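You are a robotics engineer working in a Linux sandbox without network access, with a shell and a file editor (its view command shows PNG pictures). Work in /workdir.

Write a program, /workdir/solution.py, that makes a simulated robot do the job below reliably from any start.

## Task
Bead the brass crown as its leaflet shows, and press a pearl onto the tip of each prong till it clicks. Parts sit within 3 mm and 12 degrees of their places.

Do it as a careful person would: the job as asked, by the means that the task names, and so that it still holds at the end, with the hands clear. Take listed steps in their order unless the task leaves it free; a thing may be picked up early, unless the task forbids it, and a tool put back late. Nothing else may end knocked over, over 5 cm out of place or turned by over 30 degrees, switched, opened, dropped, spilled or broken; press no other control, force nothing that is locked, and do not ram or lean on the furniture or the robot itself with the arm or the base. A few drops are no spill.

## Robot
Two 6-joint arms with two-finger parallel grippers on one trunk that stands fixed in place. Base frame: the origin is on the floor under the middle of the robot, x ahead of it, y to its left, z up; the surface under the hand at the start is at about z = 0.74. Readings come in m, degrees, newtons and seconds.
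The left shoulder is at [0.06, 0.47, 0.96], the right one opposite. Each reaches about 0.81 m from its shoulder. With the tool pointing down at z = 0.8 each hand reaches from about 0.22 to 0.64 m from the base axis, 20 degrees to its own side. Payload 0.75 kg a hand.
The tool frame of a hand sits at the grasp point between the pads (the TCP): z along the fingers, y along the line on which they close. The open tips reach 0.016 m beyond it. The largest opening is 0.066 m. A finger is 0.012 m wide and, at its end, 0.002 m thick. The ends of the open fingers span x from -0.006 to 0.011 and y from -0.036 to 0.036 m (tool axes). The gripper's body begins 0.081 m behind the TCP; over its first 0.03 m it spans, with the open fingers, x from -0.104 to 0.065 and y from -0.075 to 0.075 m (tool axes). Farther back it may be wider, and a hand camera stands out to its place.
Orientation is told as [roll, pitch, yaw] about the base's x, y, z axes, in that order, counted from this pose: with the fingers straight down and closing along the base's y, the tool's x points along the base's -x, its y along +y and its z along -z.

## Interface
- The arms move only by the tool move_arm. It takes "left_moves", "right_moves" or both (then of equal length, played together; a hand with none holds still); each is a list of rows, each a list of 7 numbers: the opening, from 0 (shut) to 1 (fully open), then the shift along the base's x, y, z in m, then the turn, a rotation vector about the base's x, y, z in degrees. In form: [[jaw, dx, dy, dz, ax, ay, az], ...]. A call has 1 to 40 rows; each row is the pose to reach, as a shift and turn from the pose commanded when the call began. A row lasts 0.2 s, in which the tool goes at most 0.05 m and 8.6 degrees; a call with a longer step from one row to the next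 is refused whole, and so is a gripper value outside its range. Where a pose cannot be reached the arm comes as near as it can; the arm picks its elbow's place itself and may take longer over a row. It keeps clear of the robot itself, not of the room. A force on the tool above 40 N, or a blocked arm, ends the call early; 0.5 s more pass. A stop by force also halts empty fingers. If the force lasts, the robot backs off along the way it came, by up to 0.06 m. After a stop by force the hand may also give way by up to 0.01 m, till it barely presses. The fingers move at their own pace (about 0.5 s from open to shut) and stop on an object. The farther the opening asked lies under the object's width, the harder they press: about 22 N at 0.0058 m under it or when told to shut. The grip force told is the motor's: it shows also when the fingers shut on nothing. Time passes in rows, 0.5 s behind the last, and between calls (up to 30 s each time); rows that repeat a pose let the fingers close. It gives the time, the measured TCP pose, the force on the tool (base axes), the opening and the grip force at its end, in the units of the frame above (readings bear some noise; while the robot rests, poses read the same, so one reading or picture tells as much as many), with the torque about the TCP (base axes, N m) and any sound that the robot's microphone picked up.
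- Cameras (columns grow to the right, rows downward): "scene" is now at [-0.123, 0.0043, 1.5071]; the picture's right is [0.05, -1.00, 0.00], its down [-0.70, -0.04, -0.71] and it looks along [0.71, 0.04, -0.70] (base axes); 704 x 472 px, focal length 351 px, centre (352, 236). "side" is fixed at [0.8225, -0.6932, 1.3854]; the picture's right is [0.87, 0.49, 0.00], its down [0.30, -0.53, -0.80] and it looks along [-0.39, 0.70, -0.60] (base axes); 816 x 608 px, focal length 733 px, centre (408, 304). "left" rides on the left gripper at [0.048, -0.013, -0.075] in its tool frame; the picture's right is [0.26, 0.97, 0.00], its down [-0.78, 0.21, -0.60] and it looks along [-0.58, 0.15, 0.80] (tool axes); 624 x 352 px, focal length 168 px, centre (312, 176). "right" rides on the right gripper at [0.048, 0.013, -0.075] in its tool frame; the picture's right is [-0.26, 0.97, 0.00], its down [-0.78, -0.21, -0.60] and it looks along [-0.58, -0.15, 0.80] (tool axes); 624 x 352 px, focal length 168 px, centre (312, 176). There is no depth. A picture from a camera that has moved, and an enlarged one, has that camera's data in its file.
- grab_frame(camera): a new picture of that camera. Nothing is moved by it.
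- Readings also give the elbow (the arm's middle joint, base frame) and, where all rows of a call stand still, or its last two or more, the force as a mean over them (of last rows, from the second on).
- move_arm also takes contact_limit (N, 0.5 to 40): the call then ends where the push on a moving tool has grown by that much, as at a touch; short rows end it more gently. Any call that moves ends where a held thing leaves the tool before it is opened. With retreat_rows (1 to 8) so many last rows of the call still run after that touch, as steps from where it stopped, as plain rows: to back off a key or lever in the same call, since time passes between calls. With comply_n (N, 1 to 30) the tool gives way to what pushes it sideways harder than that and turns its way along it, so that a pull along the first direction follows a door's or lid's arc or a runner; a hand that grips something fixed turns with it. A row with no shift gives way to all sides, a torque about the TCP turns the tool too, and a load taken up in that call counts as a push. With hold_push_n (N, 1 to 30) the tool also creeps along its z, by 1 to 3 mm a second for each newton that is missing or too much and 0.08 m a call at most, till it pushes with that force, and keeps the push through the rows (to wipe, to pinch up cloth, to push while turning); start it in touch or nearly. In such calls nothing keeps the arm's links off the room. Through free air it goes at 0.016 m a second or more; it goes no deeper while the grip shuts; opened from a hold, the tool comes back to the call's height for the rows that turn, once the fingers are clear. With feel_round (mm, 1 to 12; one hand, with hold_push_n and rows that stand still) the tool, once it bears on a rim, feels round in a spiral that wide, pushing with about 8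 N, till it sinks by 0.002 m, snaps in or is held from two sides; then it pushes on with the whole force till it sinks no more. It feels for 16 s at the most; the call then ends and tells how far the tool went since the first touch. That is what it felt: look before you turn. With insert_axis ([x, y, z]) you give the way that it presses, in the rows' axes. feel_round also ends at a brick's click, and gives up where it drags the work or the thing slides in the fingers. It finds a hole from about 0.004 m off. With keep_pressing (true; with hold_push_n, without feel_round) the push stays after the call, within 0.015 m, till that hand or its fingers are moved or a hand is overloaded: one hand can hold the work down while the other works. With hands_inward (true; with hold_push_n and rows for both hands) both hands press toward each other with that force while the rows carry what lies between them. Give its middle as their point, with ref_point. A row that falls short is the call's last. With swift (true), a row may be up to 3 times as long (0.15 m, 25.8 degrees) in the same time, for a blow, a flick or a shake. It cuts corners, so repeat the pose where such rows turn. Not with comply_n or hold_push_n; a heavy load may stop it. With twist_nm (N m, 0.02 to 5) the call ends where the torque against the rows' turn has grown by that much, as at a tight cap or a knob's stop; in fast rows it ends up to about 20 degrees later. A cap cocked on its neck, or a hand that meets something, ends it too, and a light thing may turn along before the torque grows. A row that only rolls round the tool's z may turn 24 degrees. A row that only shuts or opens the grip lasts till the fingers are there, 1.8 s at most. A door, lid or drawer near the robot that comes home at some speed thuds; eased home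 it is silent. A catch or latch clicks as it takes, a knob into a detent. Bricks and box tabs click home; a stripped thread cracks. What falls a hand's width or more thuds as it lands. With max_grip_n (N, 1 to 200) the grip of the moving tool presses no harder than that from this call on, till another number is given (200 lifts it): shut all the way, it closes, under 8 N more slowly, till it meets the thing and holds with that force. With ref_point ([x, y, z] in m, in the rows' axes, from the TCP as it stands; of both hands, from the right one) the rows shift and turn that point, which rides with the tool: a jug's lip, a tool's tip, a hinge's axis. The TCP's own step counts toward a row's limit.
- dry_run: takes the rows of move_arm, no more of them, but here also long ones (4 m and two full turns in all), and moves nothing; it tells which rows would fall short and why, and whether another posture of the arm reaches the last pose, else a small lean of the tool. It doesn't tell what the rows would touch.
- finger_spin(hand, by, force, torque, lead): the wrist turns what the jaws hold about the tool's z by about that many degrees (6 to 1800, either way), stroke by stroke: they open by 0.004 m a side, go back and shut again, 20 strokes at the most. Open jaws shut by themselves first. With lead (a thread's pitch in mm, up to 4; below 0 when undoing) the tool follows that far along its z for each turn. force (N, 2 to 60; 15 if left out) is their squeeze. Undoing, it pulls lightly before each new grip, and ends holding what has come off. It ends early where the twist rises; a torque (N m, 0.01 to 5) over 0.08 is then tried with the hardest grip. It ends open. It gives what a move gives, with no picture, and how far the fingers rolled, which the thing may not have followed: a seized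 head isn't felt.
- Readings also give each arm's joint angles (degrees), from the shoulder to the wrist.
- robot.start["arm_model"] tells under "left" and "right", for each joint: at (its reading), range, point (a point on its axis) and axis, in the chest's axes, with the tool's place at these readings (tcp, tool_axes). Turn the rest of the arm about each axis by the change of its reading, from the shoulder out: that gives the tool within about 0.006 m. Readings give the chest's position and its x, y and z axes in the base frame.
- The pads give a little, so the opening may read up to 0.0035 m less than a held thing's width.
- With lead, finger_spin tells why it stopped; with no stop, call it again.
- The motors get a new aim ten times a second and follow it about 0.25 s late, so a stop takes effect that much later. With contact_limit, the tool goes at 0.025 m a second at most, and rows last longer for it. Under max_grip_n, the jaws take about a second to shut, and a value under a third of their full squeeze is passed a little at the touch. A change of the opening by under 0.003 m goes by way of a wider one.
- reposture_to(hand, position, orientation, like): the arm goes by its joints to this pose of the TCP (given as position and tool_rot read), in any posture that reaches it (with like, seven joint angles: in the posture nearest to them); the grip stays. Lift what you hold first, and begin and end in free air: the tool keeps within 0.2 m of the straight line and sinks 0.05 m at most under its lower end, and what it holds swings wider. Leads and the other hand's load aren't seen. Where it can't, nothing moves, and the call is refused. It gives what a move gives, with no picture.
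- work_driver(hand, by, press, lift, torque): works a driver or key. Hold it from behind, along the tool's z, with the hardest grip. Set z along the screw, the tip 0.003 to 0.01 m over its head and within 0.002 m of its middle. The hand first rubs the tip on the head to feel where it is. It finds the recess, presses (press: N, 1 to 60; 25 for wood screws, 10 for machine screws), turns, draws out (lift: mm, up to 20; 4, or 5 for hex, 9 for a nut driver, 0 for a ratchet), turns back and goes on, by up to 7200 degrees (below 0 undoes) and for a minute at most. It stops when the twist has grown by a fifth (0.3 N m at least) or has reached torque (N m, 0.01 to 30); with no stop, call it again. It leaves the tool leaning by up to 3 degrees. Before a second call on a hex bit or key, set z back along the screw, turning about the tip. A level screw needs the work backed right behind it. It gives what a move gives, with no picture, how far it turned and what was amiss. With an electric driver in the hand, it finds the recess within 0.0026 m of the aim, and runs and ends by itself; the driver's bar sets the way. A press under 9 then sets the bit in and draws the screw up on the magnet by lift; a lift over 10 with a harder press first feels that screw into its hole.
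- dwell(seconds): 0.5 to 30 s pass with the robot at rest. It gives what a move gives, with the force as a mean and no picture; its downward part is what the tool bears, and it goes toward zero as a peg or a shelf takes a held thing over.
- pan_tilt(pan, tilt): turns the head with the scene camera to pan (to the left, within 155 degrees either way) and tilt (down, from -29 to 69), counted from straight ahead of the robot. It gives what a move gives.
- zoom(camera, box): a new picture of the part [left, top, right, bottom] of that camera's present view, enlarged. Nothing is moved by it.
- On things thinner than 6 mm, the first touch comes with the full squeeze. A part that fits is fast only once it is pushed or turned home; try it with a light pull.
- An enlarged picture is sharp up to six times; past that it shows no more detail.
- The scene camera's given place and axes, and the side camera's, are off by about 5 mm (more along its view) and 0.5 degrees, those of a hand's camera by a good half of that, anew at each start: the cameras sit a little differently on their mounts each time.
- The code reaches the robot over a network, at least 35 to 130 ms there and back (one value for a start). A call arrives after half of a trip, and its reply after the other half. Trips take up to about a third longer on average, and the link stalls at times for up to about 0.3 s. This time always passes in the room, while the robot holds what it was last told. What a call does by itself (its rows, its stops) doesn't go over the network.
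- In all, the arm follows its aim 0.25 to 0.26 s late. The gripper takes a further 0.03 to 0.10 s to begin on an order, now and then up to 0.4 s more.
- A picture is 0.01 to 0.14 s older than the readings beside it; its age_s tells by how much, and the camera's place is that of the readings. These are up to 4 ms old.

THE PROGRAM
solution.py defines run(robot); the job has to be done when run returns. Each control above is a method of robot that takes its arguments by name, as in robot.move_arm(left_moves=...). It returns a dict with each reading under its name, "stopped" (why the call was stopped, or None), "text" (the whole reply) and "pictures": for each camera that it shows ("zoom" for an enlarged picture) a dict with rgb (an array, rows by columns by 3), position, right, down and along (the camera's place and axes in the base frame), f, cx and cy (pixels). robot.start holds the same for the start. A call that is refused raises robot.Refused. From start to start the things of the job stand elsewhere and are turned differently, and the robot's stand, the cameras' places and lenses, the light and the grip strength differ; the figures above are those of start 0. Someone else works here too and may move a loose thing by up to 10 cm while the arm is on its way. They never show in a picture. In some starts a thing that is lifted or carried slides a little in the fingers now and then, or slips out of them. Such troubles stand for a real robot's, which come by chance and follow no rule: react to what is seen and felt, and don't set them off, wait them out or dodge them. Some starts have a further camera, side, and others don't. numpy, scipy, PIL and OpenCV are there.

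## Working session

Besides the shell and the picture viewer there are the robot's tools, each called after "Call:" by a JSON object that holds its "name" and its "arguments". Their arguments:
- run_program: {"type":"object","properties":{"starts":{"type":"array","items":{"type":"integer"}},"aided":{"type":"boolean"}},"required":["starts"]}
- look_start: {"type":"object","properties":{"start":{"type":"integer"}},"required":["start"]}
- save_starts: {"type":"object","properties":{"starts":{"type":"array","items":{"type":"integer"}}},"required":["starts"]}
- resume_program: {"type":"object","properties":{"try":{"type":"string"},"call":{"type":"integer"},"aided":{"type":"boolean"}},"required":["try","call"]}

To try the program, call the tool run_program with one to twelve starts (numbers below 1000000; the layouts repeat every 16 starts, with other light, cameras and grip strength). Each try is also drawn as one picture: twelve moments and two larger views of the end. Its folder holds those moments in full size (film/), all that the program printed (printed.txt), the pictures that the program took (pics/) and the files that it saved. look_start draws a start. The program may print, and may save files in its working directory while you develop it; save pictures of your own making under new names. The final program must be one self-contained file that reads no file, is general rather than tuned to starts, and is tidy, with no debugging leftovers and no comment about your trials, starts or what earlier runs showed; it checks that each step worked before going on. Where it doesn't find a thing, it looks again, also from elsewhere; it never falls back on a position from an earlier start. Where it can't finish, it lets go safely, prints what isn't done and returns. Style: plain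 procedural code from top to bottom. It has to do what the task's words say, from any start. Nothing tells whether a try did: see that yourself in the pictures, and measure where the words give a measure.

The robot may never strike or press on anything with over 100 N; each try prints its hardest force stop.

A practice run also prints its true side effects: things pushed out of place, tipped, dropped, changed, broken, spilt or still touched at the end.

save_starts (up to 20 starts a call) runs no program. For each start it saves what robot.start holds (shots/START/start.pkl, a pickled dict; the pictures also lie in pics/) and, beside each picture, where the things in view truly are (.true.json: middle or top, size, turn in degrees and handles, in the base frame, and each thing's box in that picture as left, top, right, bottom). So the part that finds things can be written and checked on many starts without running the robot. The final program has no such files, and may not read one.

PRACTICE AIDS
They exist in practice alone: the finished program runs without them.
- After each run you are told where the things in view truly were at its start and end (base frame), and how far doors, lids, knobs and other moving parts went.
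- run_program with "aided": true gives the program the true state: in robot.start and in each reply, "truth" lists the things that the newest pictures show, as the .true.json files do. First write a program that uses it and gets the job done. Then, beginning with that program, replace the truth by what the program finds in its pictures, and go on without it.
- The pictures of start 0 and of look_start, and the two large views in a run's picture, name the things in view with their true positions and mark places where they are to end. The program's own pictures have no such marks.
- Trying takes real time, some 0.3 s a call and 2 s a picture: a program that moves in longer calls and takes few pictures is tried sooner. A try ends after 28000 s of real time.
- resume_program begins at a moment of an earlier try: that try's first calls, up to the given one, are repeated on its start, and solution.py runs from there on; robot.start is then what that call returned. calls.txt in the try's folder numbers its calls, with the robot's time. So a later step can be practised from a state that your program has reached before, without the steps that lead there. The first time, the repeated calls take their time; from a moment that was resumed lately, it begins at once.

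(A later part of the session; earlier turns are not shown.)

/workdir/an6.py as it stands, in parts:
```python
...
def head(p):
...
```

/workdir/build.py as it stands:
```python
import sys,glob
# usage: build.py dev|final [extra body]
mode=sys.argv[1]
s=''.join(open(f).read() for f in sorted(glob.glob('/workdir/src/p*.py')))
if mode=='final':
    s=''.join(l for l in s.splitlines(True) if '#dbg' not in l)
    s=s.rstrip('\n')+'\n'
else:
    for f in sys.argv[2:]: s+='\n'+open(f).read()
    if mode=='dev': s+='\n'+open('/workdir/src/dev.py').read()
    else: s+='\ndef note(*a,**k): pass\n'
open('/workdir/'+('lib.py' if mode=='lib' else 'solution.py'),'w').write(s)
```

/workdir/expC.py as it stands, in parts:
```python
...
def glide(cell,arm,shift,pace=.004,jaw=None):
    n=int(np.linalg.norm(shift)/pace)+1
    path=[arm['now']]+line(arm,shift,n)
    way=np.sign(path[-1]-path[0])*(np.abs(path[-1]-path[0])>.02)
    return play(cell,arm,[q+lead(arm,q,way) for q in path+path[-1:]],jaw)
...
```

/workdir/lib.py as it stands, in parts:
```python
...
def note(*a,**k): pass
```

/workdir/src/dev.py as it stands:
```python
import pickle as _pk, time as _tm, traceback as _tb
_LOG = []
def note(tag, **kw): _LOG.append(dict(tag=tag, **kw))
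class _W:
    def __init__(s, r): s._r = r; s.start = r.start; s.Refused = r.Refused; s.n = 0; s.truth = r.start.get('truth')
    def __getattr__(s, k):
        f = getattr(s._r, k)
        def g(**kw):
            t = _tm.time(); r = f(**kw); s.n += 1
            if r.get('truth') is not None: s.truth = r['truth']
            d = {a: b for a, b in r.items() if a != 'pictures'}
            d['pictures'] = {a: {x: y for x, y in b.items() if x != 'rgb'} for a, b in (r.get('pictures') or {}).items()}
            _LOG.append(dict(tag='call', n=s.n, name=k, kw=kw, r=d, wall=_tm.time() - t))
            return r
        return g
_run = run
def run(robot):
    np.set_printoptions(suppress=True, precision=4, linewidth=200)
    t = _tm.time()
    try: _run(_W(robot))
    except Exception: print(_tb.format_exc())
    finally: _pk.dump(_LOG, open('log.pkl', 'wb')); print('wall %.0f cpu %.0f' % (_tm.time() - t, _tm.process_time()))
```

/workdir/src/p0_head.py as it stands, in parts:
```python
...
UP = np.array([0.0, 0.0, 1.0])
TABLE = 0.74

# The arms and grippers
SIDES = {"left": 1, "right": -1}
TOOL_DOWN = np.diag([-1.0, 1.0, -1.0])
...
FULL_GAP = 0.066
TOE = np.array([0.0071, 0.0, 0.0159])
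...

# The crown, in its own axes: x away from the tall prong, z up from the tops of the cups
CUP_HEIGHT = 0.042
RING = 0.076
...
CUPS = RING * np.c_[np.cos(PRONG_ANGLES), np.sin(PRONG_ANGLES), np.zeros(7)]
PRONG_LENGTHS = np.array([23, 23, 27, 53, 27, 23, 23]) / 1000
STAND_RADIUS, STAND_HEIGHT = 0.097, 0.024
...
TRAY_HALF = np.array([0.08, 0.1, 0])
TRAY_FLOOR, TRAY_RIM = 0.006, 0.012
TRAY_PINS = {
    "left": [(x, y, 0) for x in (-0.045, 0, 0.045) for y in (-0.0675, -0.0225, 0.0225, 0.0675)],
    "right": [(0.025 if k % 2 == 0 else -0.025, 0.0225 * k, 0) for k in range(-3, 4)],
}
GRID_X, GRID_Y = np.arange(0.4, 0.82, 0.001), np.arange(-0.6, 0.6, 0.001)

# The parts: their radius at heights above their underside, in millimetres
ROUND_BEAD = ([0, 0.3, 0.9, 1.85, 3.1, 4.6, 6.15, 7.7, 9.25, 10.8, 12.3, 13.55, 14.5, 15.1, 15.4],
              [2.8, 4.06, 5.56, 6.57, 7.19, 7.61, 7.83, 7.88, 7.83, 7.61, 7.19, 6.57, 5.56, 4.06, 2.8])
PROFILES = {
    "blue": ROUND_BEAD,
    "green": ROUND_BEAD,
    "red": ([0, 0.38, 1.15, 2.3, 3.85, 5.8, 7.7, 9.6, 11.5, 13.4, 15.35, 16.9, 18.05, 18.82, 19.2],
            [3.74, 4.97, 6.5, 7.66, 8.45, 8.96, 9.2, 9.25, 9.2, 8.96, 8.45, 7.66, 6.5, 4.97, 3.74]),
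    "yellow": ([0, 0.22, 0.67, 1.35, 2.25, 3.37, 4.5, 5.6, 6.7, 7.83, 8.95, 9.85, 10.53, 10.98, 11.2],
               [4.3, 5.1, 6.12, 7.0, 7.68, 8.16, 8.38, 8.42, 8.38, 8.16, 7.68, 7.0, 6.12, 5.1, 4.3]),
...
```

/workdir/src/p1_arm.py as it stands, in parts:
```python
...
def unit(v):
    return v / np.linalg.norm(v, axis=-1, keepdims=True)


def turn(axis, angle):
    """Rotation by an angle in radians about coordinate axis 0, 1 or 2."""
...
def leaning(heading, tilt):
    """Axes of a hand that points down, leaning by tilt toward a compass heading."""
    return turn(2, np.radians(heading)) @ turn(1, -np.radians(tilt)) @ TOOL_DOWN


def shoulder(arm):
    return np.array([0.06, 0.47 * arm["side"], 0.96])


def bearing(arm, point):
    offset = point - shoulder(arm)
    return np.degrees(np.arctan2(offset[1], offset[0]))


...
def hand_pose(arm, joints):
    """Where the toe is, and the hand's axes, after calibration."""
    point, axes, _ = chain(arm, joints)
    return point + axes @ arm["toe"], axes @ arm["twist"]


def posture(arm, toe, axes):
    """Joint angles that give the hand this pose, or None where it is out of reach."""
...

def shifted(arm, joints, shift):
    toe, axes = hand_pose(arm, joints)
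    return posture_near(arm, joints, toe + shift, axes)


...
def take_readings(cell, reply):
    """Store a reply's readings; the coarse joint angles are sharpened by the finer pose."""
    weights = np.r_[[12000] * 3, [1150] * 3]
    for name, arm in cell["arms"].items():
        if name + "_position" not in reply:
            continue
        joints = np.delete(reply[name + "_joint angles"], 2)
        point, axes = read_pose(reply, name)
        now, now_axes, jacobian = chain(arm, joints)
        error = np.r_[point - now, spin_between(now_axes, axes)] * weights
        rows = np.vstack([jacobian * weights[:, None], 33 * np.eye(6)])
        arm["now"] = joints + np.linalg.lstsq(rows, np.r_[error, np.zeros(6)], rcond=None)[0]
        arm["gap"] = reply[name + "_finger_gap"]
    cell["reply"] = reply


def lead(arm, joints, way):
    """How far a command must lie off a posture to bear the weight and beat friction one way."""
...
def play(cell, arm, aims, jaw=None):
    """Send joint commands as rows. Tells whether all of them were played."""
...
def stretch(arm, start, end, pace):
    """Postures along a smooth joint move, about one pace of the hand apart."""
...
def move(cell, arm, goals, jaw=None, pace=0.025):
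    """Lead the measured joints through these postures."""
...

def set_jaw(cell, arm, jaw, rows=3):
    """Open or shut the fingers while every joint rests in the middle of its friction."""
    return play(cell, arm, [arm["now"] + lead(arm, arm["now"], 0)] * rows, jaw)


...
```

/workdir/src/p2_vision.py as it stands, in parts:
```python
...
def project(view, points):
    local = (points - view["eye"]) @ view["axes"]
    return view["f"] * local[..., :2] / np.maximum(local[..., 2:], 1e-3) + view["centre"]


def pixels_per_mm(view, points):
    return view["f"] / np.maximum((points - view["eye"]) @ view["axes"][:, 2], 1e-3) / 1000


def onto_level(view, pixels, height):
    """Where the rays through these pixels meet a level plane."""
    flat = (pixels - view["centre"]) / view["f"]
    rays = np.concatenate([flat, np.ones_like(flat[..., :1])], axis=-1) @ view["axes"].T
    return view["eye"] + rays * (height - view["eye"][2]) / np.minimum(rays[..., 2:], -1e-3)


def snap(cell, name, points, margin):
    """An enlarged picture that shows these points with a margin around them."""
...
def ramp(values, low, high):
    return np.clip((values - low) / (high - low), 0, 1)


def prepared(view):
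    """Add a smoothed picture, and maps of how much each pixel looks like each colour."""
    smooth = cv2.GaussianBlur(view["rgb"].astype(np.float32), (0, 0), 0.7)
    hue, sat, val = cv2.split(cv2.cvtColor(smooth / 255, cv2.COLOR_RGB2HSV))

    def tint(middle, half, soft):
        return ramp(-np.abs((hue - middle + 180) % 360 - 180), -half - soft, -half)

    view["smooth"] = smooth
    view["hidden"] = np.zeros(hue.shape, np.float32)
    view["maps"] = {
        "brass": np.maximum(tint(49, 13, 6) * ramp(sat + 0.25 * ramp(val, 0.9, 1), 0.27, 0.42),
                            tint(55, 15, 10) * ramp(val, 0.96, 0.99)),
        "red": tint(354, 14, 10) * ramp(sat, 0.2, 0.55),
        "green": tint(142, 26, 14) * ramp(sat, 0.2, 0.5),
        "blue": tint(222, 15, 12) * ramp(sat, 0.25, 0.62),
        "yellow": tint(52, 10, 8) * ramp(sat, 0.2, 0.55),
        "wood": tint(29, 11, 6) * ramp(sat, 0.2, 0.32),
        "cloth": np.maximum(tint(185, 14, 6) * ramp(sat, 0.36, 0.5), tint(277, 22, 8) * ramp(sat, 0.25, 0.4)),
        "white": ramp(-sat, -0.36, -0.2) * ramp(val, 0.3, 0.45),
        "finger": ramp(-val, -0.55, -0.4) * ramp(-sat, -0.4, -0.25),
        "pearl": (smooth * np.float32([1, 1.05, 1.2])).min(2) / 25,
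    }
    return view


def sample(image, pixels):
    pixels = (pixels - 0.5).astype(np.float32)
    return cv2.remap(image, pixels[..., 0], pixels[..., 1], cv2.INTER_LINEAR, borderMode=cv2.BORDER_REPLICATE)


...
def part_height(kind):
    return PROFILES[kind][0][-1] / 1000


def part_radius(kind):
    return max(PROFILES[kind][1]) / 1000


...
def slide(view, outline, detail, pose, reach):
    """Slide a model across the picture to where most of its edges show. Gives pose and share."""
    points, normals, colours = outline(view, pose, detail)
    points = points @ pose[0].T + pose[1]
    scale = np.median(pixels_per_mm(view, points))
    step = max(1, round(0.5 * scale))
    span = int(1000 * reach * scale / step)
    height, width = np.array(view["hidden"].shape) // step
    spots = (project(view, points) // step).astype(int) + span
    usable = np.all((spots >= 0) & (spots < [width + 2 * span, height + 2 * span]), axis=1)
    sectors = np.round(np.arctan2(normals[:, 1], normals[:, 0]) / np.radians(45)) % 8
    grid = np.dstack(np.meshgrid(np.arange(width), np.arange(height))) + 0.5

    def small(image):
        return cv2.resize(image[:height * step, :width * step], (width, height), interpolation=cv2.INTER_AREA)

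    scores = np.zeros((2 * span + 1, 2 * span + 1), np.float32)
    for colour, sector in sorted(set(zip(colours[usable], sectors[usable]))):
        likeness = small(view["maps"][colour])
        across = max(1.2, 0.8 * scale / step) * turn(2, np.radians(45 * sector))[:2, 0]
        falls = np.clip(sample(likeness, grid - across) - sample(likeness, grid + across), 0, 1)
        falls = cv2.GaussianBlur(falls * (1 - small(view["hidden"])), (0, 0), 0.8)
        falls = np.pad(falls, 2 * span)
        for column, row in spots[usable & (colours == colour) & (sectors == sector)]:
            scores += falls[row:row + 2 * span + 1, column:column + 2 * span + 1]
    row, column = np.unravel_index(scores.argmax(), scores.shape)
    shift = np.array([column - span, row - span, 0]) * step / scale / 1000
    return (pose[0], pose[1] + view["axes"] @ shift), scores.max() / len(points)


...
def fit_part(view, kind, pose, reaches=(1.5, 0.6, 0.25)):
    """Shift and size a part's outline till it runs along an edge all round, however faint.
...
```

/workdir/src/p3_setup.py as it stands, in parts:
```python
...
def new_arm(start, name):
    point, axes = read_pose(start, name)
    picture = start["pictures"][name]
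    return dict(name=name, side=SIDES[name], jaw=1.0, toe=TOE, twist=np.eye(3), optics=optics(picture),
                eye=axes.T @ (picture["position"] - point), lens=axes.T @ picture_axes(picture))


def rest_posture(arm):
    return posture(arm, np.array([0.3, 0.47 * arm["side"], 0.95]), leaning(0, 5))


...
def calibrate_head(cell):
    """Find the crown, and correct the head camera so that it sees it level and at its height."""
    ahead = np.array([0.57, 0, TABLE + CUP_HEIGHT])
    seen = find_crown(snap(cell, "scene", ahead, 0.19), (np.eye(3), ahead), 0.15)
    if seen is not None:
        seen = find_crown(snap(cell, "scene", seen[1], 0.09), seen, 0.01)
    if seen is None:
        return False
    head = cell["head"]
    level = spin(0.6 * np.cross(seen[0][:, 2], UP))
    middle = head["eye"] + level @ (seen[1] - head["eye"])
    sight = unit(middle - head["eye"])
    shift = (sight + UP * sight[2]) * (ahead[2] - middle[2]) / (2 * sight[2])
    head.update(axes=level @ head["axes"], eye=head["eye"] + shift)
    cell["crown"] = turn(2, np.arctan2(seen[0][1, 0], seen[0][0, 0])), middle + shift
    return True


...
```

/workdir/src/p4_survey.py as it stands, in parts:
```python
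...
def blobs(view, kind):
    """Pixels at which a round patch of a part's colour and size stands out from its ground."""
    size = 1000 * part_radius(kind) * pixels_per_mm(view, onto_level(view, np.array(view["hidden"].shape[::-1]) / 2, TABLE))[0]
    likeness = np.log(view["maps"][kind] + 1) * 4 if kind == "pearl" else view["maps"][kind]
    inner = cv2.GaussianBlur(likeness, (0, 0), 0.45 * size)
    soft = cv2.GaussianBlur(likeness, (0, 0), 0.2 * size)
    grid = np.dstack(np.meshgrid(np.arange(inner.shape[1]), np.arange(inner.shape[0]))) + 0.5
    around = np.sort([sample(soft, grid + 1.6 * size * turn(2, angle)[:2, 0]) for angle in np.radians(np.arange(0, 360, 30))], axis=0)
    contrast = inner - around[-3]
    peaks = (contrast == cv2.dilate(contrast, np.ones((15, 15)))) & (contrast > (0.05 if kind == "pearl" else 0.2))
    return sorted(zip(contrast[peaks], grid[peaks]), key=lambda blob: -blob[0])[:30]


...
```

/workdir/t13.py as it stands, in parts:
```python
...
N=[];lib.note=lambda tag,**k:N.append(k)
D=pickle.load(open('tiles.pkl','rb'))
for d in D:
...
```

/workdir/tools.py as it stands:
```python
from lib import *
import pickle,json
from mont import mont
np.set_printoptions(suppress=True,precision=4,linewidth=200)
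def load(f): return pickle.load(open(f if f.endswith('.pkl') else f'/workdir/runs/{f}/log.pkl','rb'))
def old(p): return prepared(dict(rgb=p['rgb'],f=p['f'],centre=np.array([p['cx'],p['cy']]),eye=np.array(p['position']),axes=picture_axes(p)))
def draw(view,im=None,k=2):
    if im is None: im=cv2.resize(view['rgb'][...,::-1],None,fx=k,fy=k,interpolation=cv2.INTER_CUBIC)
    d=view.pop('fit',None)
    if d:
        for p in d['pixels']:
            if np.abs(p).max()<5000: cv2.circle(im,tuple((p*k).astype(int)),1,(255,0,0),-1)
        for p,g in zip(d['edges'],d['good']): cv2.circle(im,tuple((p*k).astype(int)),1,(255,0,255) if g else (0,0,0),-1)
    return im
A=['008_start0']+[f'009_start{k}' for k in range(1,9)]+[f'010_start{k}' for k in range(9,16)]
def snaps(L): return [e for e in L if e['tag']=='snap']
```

```bash
cd /workdir && sed -i 's|/ 2, TABLE))\[0\]|/ 2, TABLE))|' src/p4_survey.py && python3 build.py lib && python3 t13.py
```

```text
008_start0 [(0.88, array([577., 178.]), -1.5), (0.87, array([ 585., -275.]), -3.5)] 11.7 6.1
   err mean [-0.9 -5.9 -0. ] max dev [2.7 1.2 0. ]
   weakest green 0.55 [0.9  0.56 1.   0.01]
   false pearl [0.536 0.283 0.74 ] 0.16 [0.12 0.18 1.   0.02]
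   false red [0.757 0.105 0.74 ] 0.13 [0.21 0.44 0.38 0.04]
   false pearl [0.587 0.261 0.746] 0.11 [0.18 0.24 1.   0.13]
009_start1 [(0.86, array([ 576., -272.]), -1.0), (0.85, array([571., 195.]), 0.5)] 11.9 5.5
   err mean [2.4 5.2 0. ] max dev [1.8 0.9 0. ]
   weakest yellow 0.48 [0.75 0.62 0.79 0.02]
   false pearl [0.694 0.412 0.74 ] 0.18 [0.11 0.18 1.   0.  ]
   false pearl [0.645 0.301 0.74 ] 0.17 [0.1  0.31 1.   0.14]
   false pearl [ 0.664 -0.348  0.74 ] -0.06 [0.53 0.35 1.   0.41]
009_start2 [(0.79, array([ 579., -204.]), -0.5), (0.75, array([584., 284.]), -0.5)] 11.2 5.4
   err mean [11.6 -5.2  0. ] max dev [4.5 1.3 0. ]
   weakest yellow 0.49 [0.83 0.53 1.   0.03]
   false pearl [0.642 0.197 0.746] 0.22 [0.36 0.29 1.   0.07]
   false pearl [0.606 0.396 0.74 ] 0.07 [0.14 0.14 1.   0.08]
   false yellow [0.673 0.087 0.74 ] -0.0 [0.25 0.34 0.   0.  ]
009_start3 [(0.79, array([ 554., -173.]), 1.5), (0.83, array([572., 267.]), 3.0)] 11.6 7.3
   err mean [-7.6  2.7 -0. ] max dev [1.6 1.  0. ]
   weakest green 0.56 [0.91 0.6  1.   0.04]
   false pearl [0.761 0.18  0.74 ] 0.49 [1.13 0.54 1.   0.04]
   false pearl [0.753 0.164 0.74 ] 0.26 [0.86 0.48 1.   0.21]
   false pearl [0.553 0.153 0.74 ] 0.12 [0.15 0.25 1.   0.13]
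009_start4 [(0.83, array([568., 288.]), -0.5), (0.88, array([ 567., -191.]), -0.5)] 13.0 9.6
   err mean [-1.3 -1.3  0. ] max dev [1.6 1.5 0. ]
   weakest yellow 0.57 [0.91 0.6  1.   0.03]
   false pearl [0.567 0.373 0.746] 0.22 [0.15 0.3  1.   0.08]
   false pearl [0.766 0.218 0.74 ] 0.21 [0.64 0.54 1.   0.32]
   false pearl [0.663 0.215 0.74 ] 0.11 [0.11 0.14 1.   0.02]
009_start5 [(0.93, array([ 573., -276.]), 0.5), (0.93, array([578., 209.]), 5.0)] 13.3 10.2
   err mean [ 1.8 12.3 -0.1] max dev [6.  2.9 0.9]
   weakest green 0.55 [0.91 0.57 1.   0.02]
   false red [0.761 0.07  0.74 ] 0.09 [0.23 0.44 0.27 0.02]
   false pearl [0.537 0.233 0.746] 0.07 [0.07 0.08 1.   0.01]
   false pearl [ 0.73  -0.181  0.74 ] 0.05 [0.26 0.38 1.   0.32]
009_start6 [(0.86, array([ 567., -276.]), -0.5), (0.88, array([578., 186.]), 4.5)] 13.8 8.6
   err mean [-2.1 13.   0. ] max dev [2.1 1.8 0. ]
   weakest green 0.57 [0.9  0.57 1.   0.  ]
   false pearl [0.511 0.127 0.746] 0.29 [0.39 0.34 0.87 0.01]
   false yellow [0.742 0.144 0.74 ] 0.0 [0.2  0.45 0.32 0.14]
   false pearl [0.764 0.299 0.74 ] -0.0 [0.18 0.27 0.   0.  ]
009_start7 [(0.78, array([571., 179.]), -0.5), (0.8, array([ 568., -324.]), 2.5)] 13.1 8.5
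   err mean [  3.3 -10.1   0. ] max dev [2.2 2.3 0. ]
   weakest green 0.5 [0.9  0.53 1.   0.02]
   false pearl [0.569 0.261 0.746] 0.32 [0.12 0.32 1.   0.  ]
   false pearl [0.634 0.09  0.746] -0.07 [0.41 0.41 0.89 0.44]
   false pearl [0.593 0.234 0.746] -0.1 [0.14 0.22 1.   0.32]
009_start8 [(0.97, array([566., 240.]), 0.5), (0.99, array([ 554., -262.]), -1.0)] 11.7 6.9
   err mean [-2.9 -0.4  0. ] max dev [3.5 1.7 0. ]
   weakest green 0.53 [0.84 0.54 1.   0.01]
   false pearl [0.763 0.145 0.74 ] 0.18 [1.23 0.48 0.92 0.26]
   false pearl [0.557 0.321 0.746] 0.16 [0.18 0.32 0.74 0.08]
   false pearl [0.752 0.182 0.74 ] 0.06 [1.35 0.25 0.95 0.18]
010_start9 [(0.91, array([565., 236.]), 0.5), (0.9, array([ 575., -272.]), 0.5)] 12.2 9.3
   err mean [-2.7 -3.5 -0. ] max dev [2.4 1.2 0. ]
   weakest yellow 0.53 [0.8  0.55 1.   0.02]
   false pearl [0.754 0.142 0.74 ] 0.48 [1.19 0.54 1.   0.07]
   false pearl [0.751 0.126 0.74 ] 0.29 [0.96 0.42 1.   0.14]
   false pearl [0.746 0.163 0.74 ] 0.05 [0.97 0.38 1.   0.34]
010_start10 [(0.91, array([571., 286.]), 0.5), (0.92, array([ 573., -193.]), -0.5)] 13.2 9.0
   err mean [ 3.  -3.8  0. ] max dev [1.7 0.9 0. ]
   weakest yellow 0.61 [0.91 0.64 1.   0.03]
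   false pearl [0.579 0.373 0.746] 0.24 [0.17 0.32 1.   0.08]
   false pearl [0.716 0.275 0.74 ] 0.07 [0.08 0.23 0.95 0.15]
   false pearl [0.562 0.369 0.746] -0.01 [0.17 0.31 1.   0.32]
010_start11 [(0.86, array([555., 191.]), 0.5), (0.81, array([ 557., -288.]), 0.5)] 13.7 8.6
   err mean [-12.9   1.1   0. ] max dev [3.6 1.5 0. ]
   weakest green 0.53 [0.83 0.57 1.   0.03]
   false pearl [0.756 0.112 0.74 ] 0.5 [1.15 0.55 1.   0.05]
   false pearl [0.754 0.096 0.74 ] 0.25 [0.91 0.44 1.   0.19]
   false pearl [ 0.649 -0.323  0.74 ] 0.18 [0.37 0.23 1.   0.06]
010_start12 [(0.87, array([583., 190.]), -1.5), (0.91, array([ 572., -288.]), -0.5)] 13.6 7.0
   err mean [6.5 2.1 0. ] max dev [5.8 2.3 0. ]
   weakest blue 0.54 [0.8  0.62 0.96 0.05]
   false pearl [ 0.686 -0.272  0.74 ] 0.3 [0.43 0.34 1.   0.04]
   false pearl [0.574 0.271 0.746] 0.13 [0.07 0.32 1.   0.2 ]
   false pearl [ 0.665 -0.362  0.74 ] 0.13 [0.55 0.28 1.   0.16]
010_start13 [(0.98, array([578., 188.]), -0.5), (0.96, array([ 587., -266.]), -2.5)] 11.7 6.6
   MISSED orange [0.573 0.262 0.746]
   err mean [ 2.1 -4.9  0. ] max dev [6.4 2.3 0. ]
   weakest green 0.51 [0.88 0.53 1.   0.02]
   false red [0.554 0.068 0.74 ] 0.63 [0.92 0.64 1.   0.02]
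   false pearl [0.585 0.275 0.746] 0.22 [0.31 0.32 0.88 0.06]
   false pearl [0.634 0.096 0.746] 0.11 [1.23 0.48 0.55 0.15]
010_start14 [(0.93, array([ 584., -203.]), 0.5), (0.95, array([575., 272.]), 4.5)] 11.5 6.4
   err mean [ 0.  -0.4 -0. ] max dev [1.7 0.9 0. ]
   weakest red 0.61 [0.93 0.63 1.   0.02]
   false pearl [0.579 0.359 0.746] 0.14 [0.19 0.29 0.75 0.08]
   false pearl [0.566 0.353 0.746] 0.12 [0.23 0.33 0.84 0.15]
   false green [0.716 0.441 0.74 ] 0.1 [0.23 0.34 0.7  0.14]
010_start15 [(0.9, array([ 560., -192.]), -0.5), (0.88, array([582., 259.]), 3.0)] 11.6 5.8
   err mean [-9.5 -2.7  0. ] max dev [2.6 1.3 0. ]
   weakest yellow 0.5 [0.77 0.58 0.9  0.02]
   false pearl [0.587 0.346 0.746] 0.26 [0.2  0.29 1.   0.03]
   false pearl [0.629 0.341 0.746] 0.04 [0.68 0.4  1.   0.35]
   false pearl [ 0.742 -0.239  0.74 ] -0.03 [0.48 0.35 0.   0.03]
```

```bash
cd /workdir && python3 - <<'E'
s=open('src/p0_head.py').read()
s=s.replace('''GRID_X, GRID_Y = np.arange(0.4, 0.82, 0.001), np.arange(-0.6, 0.6, 0.001)
''','''GRID_X, GRID_Y = np.arange(0.4, 0.8, 0.001), np.arange(-0.6, 0.6, 0.001)
''')
s=s.replace('''PROFILES = {
    "blue": ROUND_BEAD,
    "green": ROUND_BEAD,
    "red": ([0, 0.38, 1.15, 2.3, 3.85, 5.8, 7.7, 9.6, 11.5, 13.4, 15.35, 16.9, 18.05, 18.82, 19.2],
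            [3.74, 4.97, 6.5, 7.66, 8.45, 8.96, 9.2, 9.25, 9.2, 8.96, 8.45, 7.66, 6.5, 4.97, 3.74]),
''','''BIG_BEAD = ([0, 0.38, 1.15, 2.3, 3.85, 5.8, 7.7, 9.6, 11.5, 13.4, 15.35, 16.9, 18.05, 18.82, 19.2],
            [3.74, 4.97, 6.5, 7.66, 8.45, 8.96, 9.2, 9.25, 9.2, 8.96, 8.45, 7.66, 6.5, 4.97, 3.74])
PROFILES = {
    "blue": ROUND_BEAD,
    "green": ROUND_BEAD,
    "purple": ROUND_BEAD,
    "red": BIG_BEAD,
    "orange": BIG_BEAD,
''')
s=s.replace('''# The arms and grippers''','''# The leaflet's steps: what goes onto which prong, counted from the robot's left
STEPS = (
    dict(enumerate(("blue", "green", "red", "green", "red", "green", "blue"))),
    {3: "red"},
    {3: "yellow"},
    dict.fromkeys(range(7), "pearl"),
)

# The arms and grippers''')
s=s.replace("SIDES = {","SIDES = {")
open('src/p0_head.py','w').write(s)
s=open('src/p2_vision.py').read()
s=s.replace('''        "wood": tint''','''        "orange": tint(23, 8, 6) * ramp(sat, 0.55, 0.7),
        "purple": tint(277, 22, 8) * ramp(sat, 0.25, 0.4),
        "teal": tint(185, 14, 6) * ramp(sat, 0.36, 0.5),
        "wood": tint''')
s=s.replace('''        "cloth": np.maximum(tint(185, 14, 6) * ramp(sat, 0.36, 0.5), tint(277, 22, 8) * ramp(sat, 0.25, 0.4)),
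''','')
s=s.replace('''    row, column = np.unravel_index(scores.argmax(), scores.shape)
''','''    off = np.linspace(-1, 1, 2 * span + 1)**2
    row, column = np.unravel_index((scores * (1 - 0.25 * (off + off[:, None]))).argmax(), scores.shape)
''').replace("scores.max() / len(points)","scores[row, column] / len(points)")
open('src/p2_vision.py','w').write(s)
s=open('src/p1_arm.py').read()
s=s.replace('''    cell["reply"] = reply
''','''    cell["heard"] += " " + str(reply.get("heard") or "")
    cell["reply"] = reply  #dbg
''')
s=s.replace('''def set_jaw(''','''def glide(cell, arm, shift, pace):
    """Shift the hand along a straight line, one pace to a row."""
    count = int(np.linalg.norm(shift) / pace) + 1
    path = [shifted(arm, arm["now"], shift * min(k / count, 1)) for k in range(count + 2)]
    way = np.sign(path[-1] - path[0]) * (np.abs(path[-1] - path[0]) > 0.02)
    return play(cell, arm, [joints + lead(arm, joints, way) for joints in path])


def set_jaw(''')
s=s.replace('''def shifted(''','''def toe_of(arm):
    return hand_pose(arm, arm["now"])[0]


def shifted(''')
open('src/p1_arm.py','w').write(s)
s=open('src/p3_setup.py').read()
s=s.replace('''    cell["crown"] = turn(2, np.arctan2(seen[0][1, 0], seen[0][0, 0])), middle + shift
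''','''    cell["crown"] = turn(2, np.arctan2(seen[0][1, 0], seen[0][0, 0])), middle + shift
    cell["stand"] = middle + shift
''')
s=s.replace('''jaw=1.0, toe=TOE,''','''jaw=1.0, errors=[], toe=TOE,''')
open('src/p3_setup.py','w').write(s)
E
cat > src/p4_survey.py <<'E'
# ---------------------------------------------------------------- surveying the table

def from_above(views, colour, height):
    """How much each millimetre of a level plane over the table looks like a colour."""
    x, y = np.meshgrid(GRID_X, GRID_Y, indexing="ij")
    likeness = np.zeros(x.shape, np.float32)
    for view in views:
        pixels = project(view, np.dstack([x, y, np.full(x.shape, TABLE + height)]))
        shown = np.all((pixels > 0) & (pixels < view["hidden"].shape[::-1]), axis=-1)
        likeness = np.maximum(likeness, sample(view["maps"][colour], pixels) * shown)
    return likeness


def tray_ring(inset, spacing):
    """Points around a tray, so far inside its outer edge."""
    corners = (TRAY_HALF - inset) * np.array([[1, 1, 0], [-1, 1, 0], [-1, -1, 0], [1, -1, 0], [1, 1, 0]])
    return np.vstack([np.linspace(a, b, int(np.linalg.norm(b - a) / spacing), endpoint=False)
                      for a, b in zip(corners, corners[1:])])


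def find_trays(cell, views):
    """The poses of the trays to the left and right of the crown, by their wooden rims."""
    levels = [(cv2.GaussianBlur(from_above(views, "wood", height), (0, 0), 1), tray_ring(inset, 0.008))
              for height, inset in ((0.002, 0.001), (0.011, 0.0015), (0.011, 0.0065))]
    trays = {}
    for name, side in SIDES.items():
        best = np.array([cell["stand"][0], cell["stand"][1] + 0.25 * side, 0])
        for step, counts in ((0.004, (15, 20, 5)), (0.0007, (6, 6, 5))):
            guesses = best + np.array(list(itertools.product(*[range(-n, n + 1) for n in counts]))) * step * [1, 1, 9]
            x, y, yaw = guesses.T[..., None]
            scores = 0
            for wood, ring in levels:
                rows = x + ring[:, 0] * np.cos(yaw) - ring[:, 1] * np.sin(yaw) - GRID_X[0]
                columns = y + ring[:, 0] * np.sin(yaw) + ring[:, 1] * np.cos(yaw) - GRID_Y[0]
                scores = scores + sample(wood, 1000 * np.dstack([columns, rows]) + 0.5).mean(1) / len(levels)
            best = guesses[scores.argmax()]
        note("trays", best=scores.max())  #dbg
        if scores.max() > 0.45:
            trays[name] = turn(2, best[2]), np.r_[best[:2], TABLE]
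    return trays


def floor_at(cell, point):
    """The height of what a part would stand on here."""
    if np.linalg.norm((point - cell["stand"])[:2]) < STAND_RADIUS:
        return TABLE + STAND_HEIGHT
    for axes, middle in cell["trays"].values():
        if np.all(np.abs((point - middle) @ axes)[:2] < TRAY_HALF[:2]):
            return TABLE + TRAY_FLOOR
    return TABLE


def blobs(view, kind):
    """Pixels at which a round patch of a part's colour and size stands out from its ground."""
    height, width = view["hidden"].shape
    size = 1000 * part_radius(kind) * pixels_per_mm(view, onto_level(view, np.array([width, height]) / 2, TABLE))
    likeness = 4 * np.log(view["maps"][kind] + 1) if kind == "pearl" else view["maps"][kind]
    soft = cv2.GaussianBlur(likeness, (0, 0), 0.2 * size)
    steps = [np.rint(1.6 * size * turn(2, angle)[:2, 0]).astype(int) for angle in np.radians(np.arange(0, 360, 30))]
    around = np.sort([np.roll(soft, step, (0, 1)) for step in steps], axis=0)[-3]
    contrast = cv2.GaussianBlur(likeness, (0, 0), 0.45 * size) - around
    peaks = (contrast == cv2.dilate(contrast, np.ones((15, 15)))) & (contrast > (0.08 if kind == "pearl" else 0.3))
    return np.argwhere(peaks)[np.argsort(-contrast[peaks])][:40, ::-1] + 0.5


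def find_parts(cell, views):
    """The loose parts that these pictures of the head show."""
    found = []
    for view, kind in itertools.product(views, PROFILES):
        half = UP * part_height(kind) / 2
        for pixel in blobs(view, kind):
            guess = onto_level(view, pixel, TABLE + 0.003 + half[2])
            if not (0.22 < guess[0] < cell["stand"][0] + 0.165 and abs(guess[1]) < 0.6):
                continue
            level = floor_at(cell, guess) + half[2]
            pose, share = fit_part(view, kind, (np.eye(3), onto_level(view, pixel, level) - half), (3, 1))
            pixel = project(view, pose[1] + half)
            middle = onto_level(view, pixel, level)
            size = np.linalg.norm(middle - view["eye"]) / np.linalg.norm(pose[1] + half - view["eye"])
            inner = pixel + np.array([[[0, 0], [3, 3], [-3, 3], [3, -3], [-3, -3], [0, 5], [5, 0], [-5, 0]]])
            score = share * np.median(sample(view["maps"]["white" if kind == "pearl" else kind], inner))
            score -= abs(np.log(size))
            if score > 0.37 and not on_crown(cell, view, middle):
                found.append(dict(kind=kind, foot=middle - half, score=score, failed=[]))
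    parts = []
    for part in sorted(found, key=lambda part: -part["score"]):
        if all(np.linalg.norm(part["foot"] - other["foot"]) > 0.012 for other in parts):
            parts.append(part)
    return parts


def on_crown(cell, view, point):
    """Whether a point lies on the line of sight to one of the parts that are already threaded."""
    return any(np.linalg.norm(np.cross(foot + UP * part_height(kind) / 2 - point, unit(point - view["eye"]))) < 0.007
               for kind, foot in threaded(cell, cell["crown"]))


def threaded(cell, crown):
    """The kind and the foot of every part on the prongs."""
    return [(kind, seat(crown, prong, stack[:k])) for prong, stack in enumerate(cell["stacks"])
            for k, kind in enumerate(stack)]


def seat(crown, prong, stack):
    return crown[1] + crown[0] @ (CUPS[prong] + UP * sum(part_height(kind) - 0.0003 for kind in stack))


def prong_tip(crown, prong):
    return crown[1] + crown[0] @ (CUPS[prong] + UP * PRONG_LENGTHS[prong])


def posts(points, radius, top):
    """Obstacles are upright cylinders: rows of x, y, radius and the height of the top."""
    points = np.reshape(points, (-1, 3))
    return np.column_stack([points[:, :2], np.full(len(points), radius), np.broadcast_to(top, len(points))])


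def find_furniture(cell, views):
    """The trays, the cloth pouches, the crown's stand and the leaflet behind it, as obstacles."""
    pieces = [posts(cell["stand"], STAND_RADIUS, TABLE + STAND_HEIGHT)]
    for name, (axes, middle) in cell["trays"].items():
        pieces.append(posts(tray_ring(0.004, 0.004) @ axes.T + middle, 0.0042, TABLE + TRAY_RIM))
        pieces.append(posts(np.array(TRAY_PINS[name]) @ axes.T + middle, 0.0005, TABLE + TRAY_FLOOR + 0.004))
    cloth = np.maximum(from_above(views, "teal", 0.003), from_above(views, "purple", 0.003)) > 0.5
    rows, columns = 8 * np.argwhere(cv2.erode(cloth.astype(np.uint8), np.ones((7, 7)))[::8, ::8]).T
    behind = GRID_X[rows] > cell["stand"][0] + 0.09
    pieces.append(posts(np.c_[GRID_X[rows], GRID_Y[columns], 0 * rows][behind], 0.005, TABLE + 0.025))
    for height, across in itertools.product(np.arange(0.03, 0.25, 0.04), np.arange(-0.26, 0.27, 0.02)):
        pieces.append(posts(cell["stand"] + [0.16 + 0.4 * height, across, 0], 0.015, TABLE + height))
    return np.vstack(pieces)


def survey(cell):
    """With both arms out of the way, map the table from the head."""
    for arm in cell["arms"].values():
        rest(cell, arm)
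    views = [snap(cell, "scene", list(itertools.product((0.28, 0.78), (y - 0.2, y + 0.2), [TABLE])), 0)
             for y in (0.38, 0, -0.38)]
    cell["trays"] = find_trays(cell, views)
    cell["furniture"] = find_furniture(cell, views)
    cell["parts"] = find_parts(cell, views)
    print("survey", [(p["kind"], (p["foot"] * 1000).round().tolist()) for p in cell["parts"]])  #dbg
    note("survey", parts=[dict(p) for p in cell["parts"]], trays=cell["trays"], furniture=cell["furniture"], crown=cell["crown"], stand=cell["stand"])  #dbg


E
cat > src/p5_plan.py <<'E'
# ---------------------------------------------------------------- choosing grips and paths

def obstacles(cell, but_part=None, but_prong=None):
    """All that a hand must keep clear of, without the part or the prong that it works on."""
    crown = cell["crown"]
    angles = np.radians(np.arange(0, 360, 3))
    band = crown[1] + RING * np.c_[np.cos(angles), np.sin(angles), 0 * angles]
    pieces = [cell["furniture"], posts(band, 0.002, crown[1][2] - 0.003)]
    things = [(part["kind"], part["foot"]) for part in cell["parts"] if part is not but_part]
    for prong, stack in enumerate(cell["stacks"]):
        if prong != but_prong:
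            tip = prong_tip(crown, prong)
            pieces += [posts(tip, 0.0012, tip[2]), posts(tip, 0.006, crown[1][2])]
            things += [(kind, seat(crown, prong, stack[:k])) for k, kind in enumerate(stack)]
    for kind, foot in things:
        for width, height in ((1, 0.75), (0.75, 1)):
            pieces.append(posts(foot, width * part_radius(kind), foot[2] + height * part_height(kind)))
    return np.vstack(pieces)


def hand_points(gaps):
    """Points on the edges of a hand, from its toe and in its axes, with the fingers at these gaps."""
    depths = np.array([0, 2, 4, 7, 10, 14, 19, 25, 32, 40, 52, 66, 80]) / 1000
    edges = [np.c_[np.interp(depths, (0, 0.04, 0.08), xs), np.interp(depths, (0, 0.04, 0.08), ys), -depths]
             for xs, ys in FINGER_EDGES]
    finger = np.vstack(edges + [[[-0.003, 0.0015, 0], [-0.0065, 0.0015, 0]]])
    fingers = [(finger + [0, gap / 2, 0]) * [1, side, 1] for gap in gaps for side in (1, -1)]
    body = [(x, y, z) for x, half, z in BODY_EDGES for y in np.linspace(-half, half, int(half / 0.006) + 1)]
    return np.vstack(fingers + [body])


def clearance(toe, axes, points, walls):
    """The least room that a hand has; its far parts need more, as their place is less sure."""
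    placed = toe + points @ axes.T
    doubt = 0.06 * np.linalg.norm(points, axis=1)
    room = np.min((placed[:, 2] - TABLE - doubt)[doubt > 0.004])
    low = placed[:, 2] - doubt < walls[:, 3].max(initial=0) + 0.02
    near = np.all((walls[:, :2] + walls[:, 2:3] + 0.02 > placed[:, :2].min(0))
                  & (walls[:, :2] - walls[:, 2:3] - 0.02 < placed[:, :2].max(0)), axis=1)
    placed, doubt, walls = placed[low], doubt[low], walls[near]
    aside = np.hypot(placed[:, :1] - walls[:, 0], placed[:, 1:2] - walls[:, 1]) - walls[:, 2]
    above = placed[:, 2:] - walls[:, 3]
    gaps = np.hypot(aside.clip(0), above.clip(0)) + np.maximum(aside, above).clip(max=0)
    return min(room, np.min(gaps - doubt[:, None], initial=1))


def grip_offset(kind, heading, tilt):
    """From a part's foot to the toe, so that its waist lies well within the fingertips."""
    back = (part_height(kind) / 2 - 0.0012) * np.tan(np.radians(45 - tilt))
    return 0.0012 * UP - back * turn(2, np.radians(heading))[:, 0]


def best_grip(arm, kind, foot, tilt, walls, spares, failed=()):
    """The heading and the opening at which a leaning hand has the most room around a part."""
    best = dict(cost=np.inf)
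    walls = walls[walls[:, 3] > foot[2] + 0.002] if foot[2] < TABLE + CUP_HEIGHT - 0.01 else walls
    for offset, spare in itertools.product(sorted(range(-80, 81, 8), key=abs), spares):
        heading = bearing(arm, foot) + offset
        cost = (offset / 28)**2 + 350 * (spares[0] - spare)
        cost += sum(12 * np.exp(-((heading - other) / 15)**2) for name, other in failed if name == arm["name"])
        if cost >= best["cost"]:
            continue
        axes, toe = leaning(heading, tilt), foot + grip_offset(kind, heading, tilt)
        beyond = 0.012 * unit((foot - shoulder(arm)) * [1, 1, 0])
        if any(posture(arm, toe + beyond + UP * height, axes) is None for height in (0, 0.05)):
            continue
        width = 2 * part_radius(kind)
        points = hand_points((width, width + spare, width + 2 * spare))
        sight = np.linspace(axes.T @ (foot + 0.005 * UP - toe), arm["eye"] - arm["toe"], 20)[2:10]
        room = clearance(toe, axes, np.vstack([points, sight]), walls)
        cost += 0.5 * max(0, 4.5 - 1000 * room)**2
        if cost < best["cost"]:
            best = dict(cost=cost, arm=arm, heading=heading, tilt=tilt, gap=width + 2 * spare, room=room)
    return best


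def cheapest(options):
    return min(options, key=lambda option: option["cost"], default=dict(cost=np.inf))


def pick_grips(cell, arm, part, tilts):
    walls = obstacles(cell, but_part=part)
    return [best_grip(arm, part["kind"], part["foot"], tilt, walls, (0.008, 0.005, 0.003), part["failed"])
            for tilt in tilts]


def plan_relay(cell, part, taker):
    """How to move a part to a free spot from which an arm can take it to the crown."""
    kind, walls, options = part["kind"], obstacles(cell, but_part=part), []
    spots = [np.array([x, y, TABLE]) for x in np.arange(0.31, 0.46, 0.035) for y in np.arange(-0.35, 0.36, 0.035)]
    spots = [spot for spot in spots if np.min(np.linalg.norm(walls[:, :2] - spot[:2], axis=1) - walls[:, 2]) > 0.035]
    for giver in cell["arms"].values():
        grips = [dict(grip, cost=grip["cost"] + ((grip["tilt"] - 30) / 12)**2)
                 for grip in pick_grips(cell, giver, part, TABLE_TILTS) if grip["cost"] < np.inf]
        take = cheapest(grips)
        if take["cost"] == np.inf:
            continue
        for spot in sorted(spots, key=lambda spot: np.linalg.norm(spot - part["foot"])):
            cost = take["cost"] + 6 * np.linalg.norm(spot - part["foot"])
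            if cost < cheapest(options)["cost"]:
                leave = best_grip(giver, kind, spot, take["tilt"], walls, (0.005,))
                retake = best_grip(taker, kind, spot, CROWN_TILTS[1], walls, (0.008,))
                options.append(dict(cost=cost + leave["cost"] + retake["cost"], part=part, take=take, leave=leave, goal=spot))
    return cheapest(options)


def plan_next(cell, wanted):
    """The easiest next move toward filling these prongs: straight onto one, or to a free spot."""
    direct, takers, takes = [], {}, {}
    for (prong, kind), arm in itertools.product(wanted.items(), cell["arms"].values()):
        goal, walls = seat(cell["crown"], prong, cell["stacks"][prong]) + 0.002 * UP, obstacles(cell, but_prong=prong)
        leaves = [best_grip(arm, kind, goal, tilt, walls, (0.004, 0.002)) for tilt in CROWN_TILTS]
        if cheapest(leaves)["cost"] < takers.get(prong, (np.inf,))[0]:
            takers[prong] = cheapest(leaves)["cost"], arm
        for index, part in enumerate(cell["parts"]):
            if part["kind"] != kind or cheapest(leaves)["cost"] == np.inf:
                continue
            if (index, arm["name"]) not in takes:
                takes[index, arm["name"]] = pick_grips(cell, arm, part, CROWN_TILTS)
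            for take, leave, tilt in zip(takes[index, arm["name"]], leaves, CROWN_TILTS):
                cost = take["cost"] + leave["cost"] + ((tilt - 38) / 6)**2
                order = 2 * (arm is not cell["busy"]) - 4 * arm["side"] * part["foot"][1] - 0.5 * (prong == 3)
                direct.append(dict(cost=cost + order, effort=cost, part=part, take=take, leave=leave, prong=prong))
    easy = cheapest(option for option in direct if option["effort"] < 7)
    if easy["cost"] < np.inf:
        return easy
    relays = []
    for part in cell["parts"]:
        needy = [takers[prong] for prong in takers if wanted[prong] == part["kind"]]
        if needy and part.get("relayed", 0) < 2:
            effort, taker = min(needy, key=lambda need: need[0])
            relay = plan_relay(cell, part, taker)
            relays.append(dict(relay, cost=relay["cost"] + effort + 4))
    return cheapest([dict(option, cost=option["effort"]) for option in direct] + relays)


def travel(cell, arm, goal, jaw=None):
    """Go to a posture over a path that is no higher than it needs to be."""
    for other in cell["arms"].values():
        if other is not arm and other is cell["busy"]:
            rest(cell, other)
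    cell["busy"] = arm
    ends = arm["now"], goal
    heights = [hand_pose(arm, end)[0][2] for end in ends]
    points, walls = hand_points((arm["gap"], FULL_GAP * (jaw or 0))), obstacles(cell)
    for height in np.arange(TABLE + 0.04, TABLE + 0.15, 0.01):
        start, end = (shifted(arm, joints, UP * max(0, height - z)) for joints, z in zip(ends, heights))
        if all(clearance(*hand_pose(arm, joints), points, walls) > 0.014 for joints in stretch(arm, start, end, 0.012)):
            break
    note("travel", height=height)  #dbg
    path = [start] * int(height > heights[0]) + [end] + [goal] * int(height > heights[1])
    return move(cell, arm, path, jaw)


def rest(cell, arm):
    if arm is cell["busy"]:
        travel(cell, arm, rest_posture(arm))
        cell["busy"] = None


E
python3 - <<'E'
s=open('/workdir/src/p0_head.py').read()
s=s.replace('''
# The crown, in its own''','''FINGER_EDGES = (((0, 0.012, 0.014), (0, 0.0053, 0.008)), ((0, 0.0082, 0.01), (0.0016, 0.0184, 0.028)),
                ((-0.0098, -0.0285, -0.035), (0.0015, 0.0065, 0.01)))
BODY_EDGES = ((0.02, 0.075, -0.091), (0.02, 0.075, -0.12), (-0.04, 0.075, -0.091), (0.04, 0.03, -0.087),
              (0.058, 0.03, -0.087), (0.058, 0.03, -0.115), (-0.111, 0.03, -0.09))
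CROWN_TILTS = (34, 38, 42, 46)
TABLE_TILTS = (10, 16, 22, 28, 34, 40, 46)

# The crown, in its own''')
open('/workdir/src/p0_head.py','w').write(s)
E
python3 build.py lib; cat > t14.py <<'E'
from tools import *
import time,lib,sys
D=pickle.load(open('tiles.pkl','rb'))
def mk(n): return dict(name=n,side=SIDES[n],toe=TOE,twist=np.eye(3),eye=np.array([.048,-.013*SIDES[n],-.075]))
for d in D:
    if len(sys.argv)>1 and d['r'].split('start')[1] not in sys.argv[1:]: continue
    t0=time.time()
    V=[prepared(dict(v)) for v in d['views']];cell=dict(crown=(np.eye(3),d['crown']),stand=d['crown'],stacks=[[] for _ in range(7)],busy=None,arms={n:mk(n) for n in SIDES})
    cell['trays']=find_trays(cell,V);cell['furniture']=find_furniture(cell,V);cell['parts']=find_parts(cell,V);t1=time.time()
    from collections import Counter
    print(d['r'],dict(Counter(p['kind'] for p in cell['parts'])),len(cell['trays']),round(t1-t0,1));out=[];rel=0
    for step in STEPS:
        while wanted:={k:v for k,v in step.items() if len(cell['stacks'][k])<sum(k in s for s in STEPS[:STEPS.index(step)+1])}:
            m=plan_next(cell,wanted)
            if m['cost']==np.inf: print('   STUCK',wanted);break
            a,b=m['take'],m['leave'];p=m['part'];cell['busy']=a['arm']
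            s='%s %s %s t%d h%+d gap%.0f room %.1f -> %s h%+d room %.1f'%(a['arm']['name'][0],p['kind'],(p['foot']*1000).round()[:2],a['tilt'],a['heading']-bearing(a['arm'],p['foot']),1000*(a['gap']/2-part_radius(p['kind'])),a['room']*1000,m.get('prong',(m.get('goal',0*UP)*1000).round()[:2]),b['heading']-bearing(b['arm'],m['goal'] if 'goal' in m else prong_tip(cell['crown'],m['prong'])),b['room']*1000)
            if min(a['room'],b['room'])<.0022 or len(sys.argv)>1: print('    ',s)
            if 'prong' in m: cell['stacks'][m['prong']].append(p['kind']);cell['parts']=[q for q in cell['parts'] if q is not p]
            else: p['foot']=m['goal'];p['relayed']=p.get('relayed',0)+1;rel+=1
    print('   relays',rel,'time',round(time.time()-t1,1))
E
python3 t14.py 0 11
```

```text
008_start0 {'pearl': 7, 'red': 3, 'purple': 1, 'blue': 2, 'orange': 1, 'green': 3, 'yellow': 1} 2 8.4
     l green [598. 346.] t38 h+0 gap8 room 27.5 -> 3 h+8 room 4.4
     l green [658. 330.] t38 h+0 gap8 room 20.0 -> 1 h+0 room 5.4
     l blue [413. 225.] t38 h+0 gap8 room 26.4 -> 0 h-8 room 5.2
     l red [387. 147.] t38 h+0 gap8 room 27.5 -> 2 h+0 room 5.4
     r red [ 435. -121.] t38 h+0 gap8 room 4.6 -> 4 h+0 room 5.3
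     r blue [456.  70.] t38 h+0 gap8 room 14.5 -> 6 h+8 room 6.1
     l green [464. 231.] t28 h+0 gap8 room 18.9 -> [380. 140.] h+0 room 44.3
     r green [380. 140.] t38 h+0 gap8 room 27.5 -> 5 h+0 room 5.4
     l red [577. 159.] t38 h+16 gap8 room 4.2 -> 3 h+0 room 5.9
     l yellow [456. 300.] t38 h+0 gap8 room 27.5 -> 3 h+0 room 21.3
     r pearl [ 417. -387.] t38 h+0 gap8 room 27.5 -> 3 h+0 room 30.1
     r pearl [ 426. -300.] t38 h+0 gap8 room 21.0 -> 1 h+0 room 4.9
     r pearl [ 438. -254.] t38 h+0 gap8 room 27.5 -> 4 h+0 room 10.4
     r pearl [ 427. -164.] t38 h+0 gap8 room 27.5 -> 5 h+0 room 10.0
     r pearl [ 529. -305.] t34 h-16 gap8 room 4.3 -> 6 h+8 room 4.3
     r pearl [ 611. -308.] t42 h+32 gap8 room 3.8 -> 0 h-24 room 3.3
     r pearl [ 654. -241.] t38 h-24 gap3 room -0.3 -> 2 h-40 room 4.3
   relays 1 time 26.1
010_start11 {'pearl': 7, 'green': 3, 'red': 3, 'purple': 1, 'blue': 2, 'yellow': 1, 'orange': 1} 2 8.1
     l blue [544. 356.] t38 h+0 gap8 room 27.5 -> 0 h+0 room 6.1
     l red [627. 324.] t38 h+0 gap8 room 8.9 -> 2 h+0 room 5.4
     l green [693. 221.] t38 h+0 gap8 room 9.3 -> 1 h+0 room 5.4
     l green [529. 144.] t38 h+0 gap8 room 6.2 -> 3 h+24 room 4.2
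     l red [439. 113.] t38 h+0 gap8 room 14.7 -> 4 h-16 room 5.5
     l green [565. 165.] t28 h+0 gap8 room 6.4 -> [380. 140.] h+0 room 44.3
     r green [380. 140.] t38 h+0 gap8 room 27.5 -> 5 h+0 room 5.4
     l blue [491. 252.] t16 h+24 gap3 room 0.5 -> [380. 140.] h+0 room 56.8
     r blue [380. 140.] t38 h+0 gap8 room 27.5 -> 6 h+16 room 5.6
     l red [494. 179.] t34 h+32 gap8 room 0.5 -> 3 h+0 room 6.6
     l yellow [517.  82.] t10 h-48 gap8 room -0.3 -> [415.  35.] h+0 room 12.7
     l yellow [415.  35.] t38 h+0 gap8 room 11.7 -> 3 h+0 room 21.3
     l pearl [443.  74.] t38 h+0 gap8 room 17.8 -> 3 h+0 room 30.6
     l pearl [389. -96.] t38 h+0 gap8 room 27.5 -> 0 h+0 room 10.9
     r pearl [ 507. -331.] t38 h-8 gap8 room 5.3 -> 1 h+0 room 5.2
     r pearl [ 353. -284.] t38 h+0 gap8 room 27.5 -> 4 h+0 room 10.5
     r pearl [ 395. -249.] t38 h+0 gap8 room 27.5 -> 5 h+0 room 10.5
     r pearl [ 571. -205.] t42 h+64 gap8 room 2.2 -> 6 h+8 room 4.0
     r pearl [ 652. -266.] t16 h-16 gap8 room 1.3 -> [ 380. -140.] h+0 room 46.1
     r pearl [ 380. -140.] t38 h+0 gap8 room 27.5 -> 2 h-48 room 5.6
   relays 4 time 40.2
```

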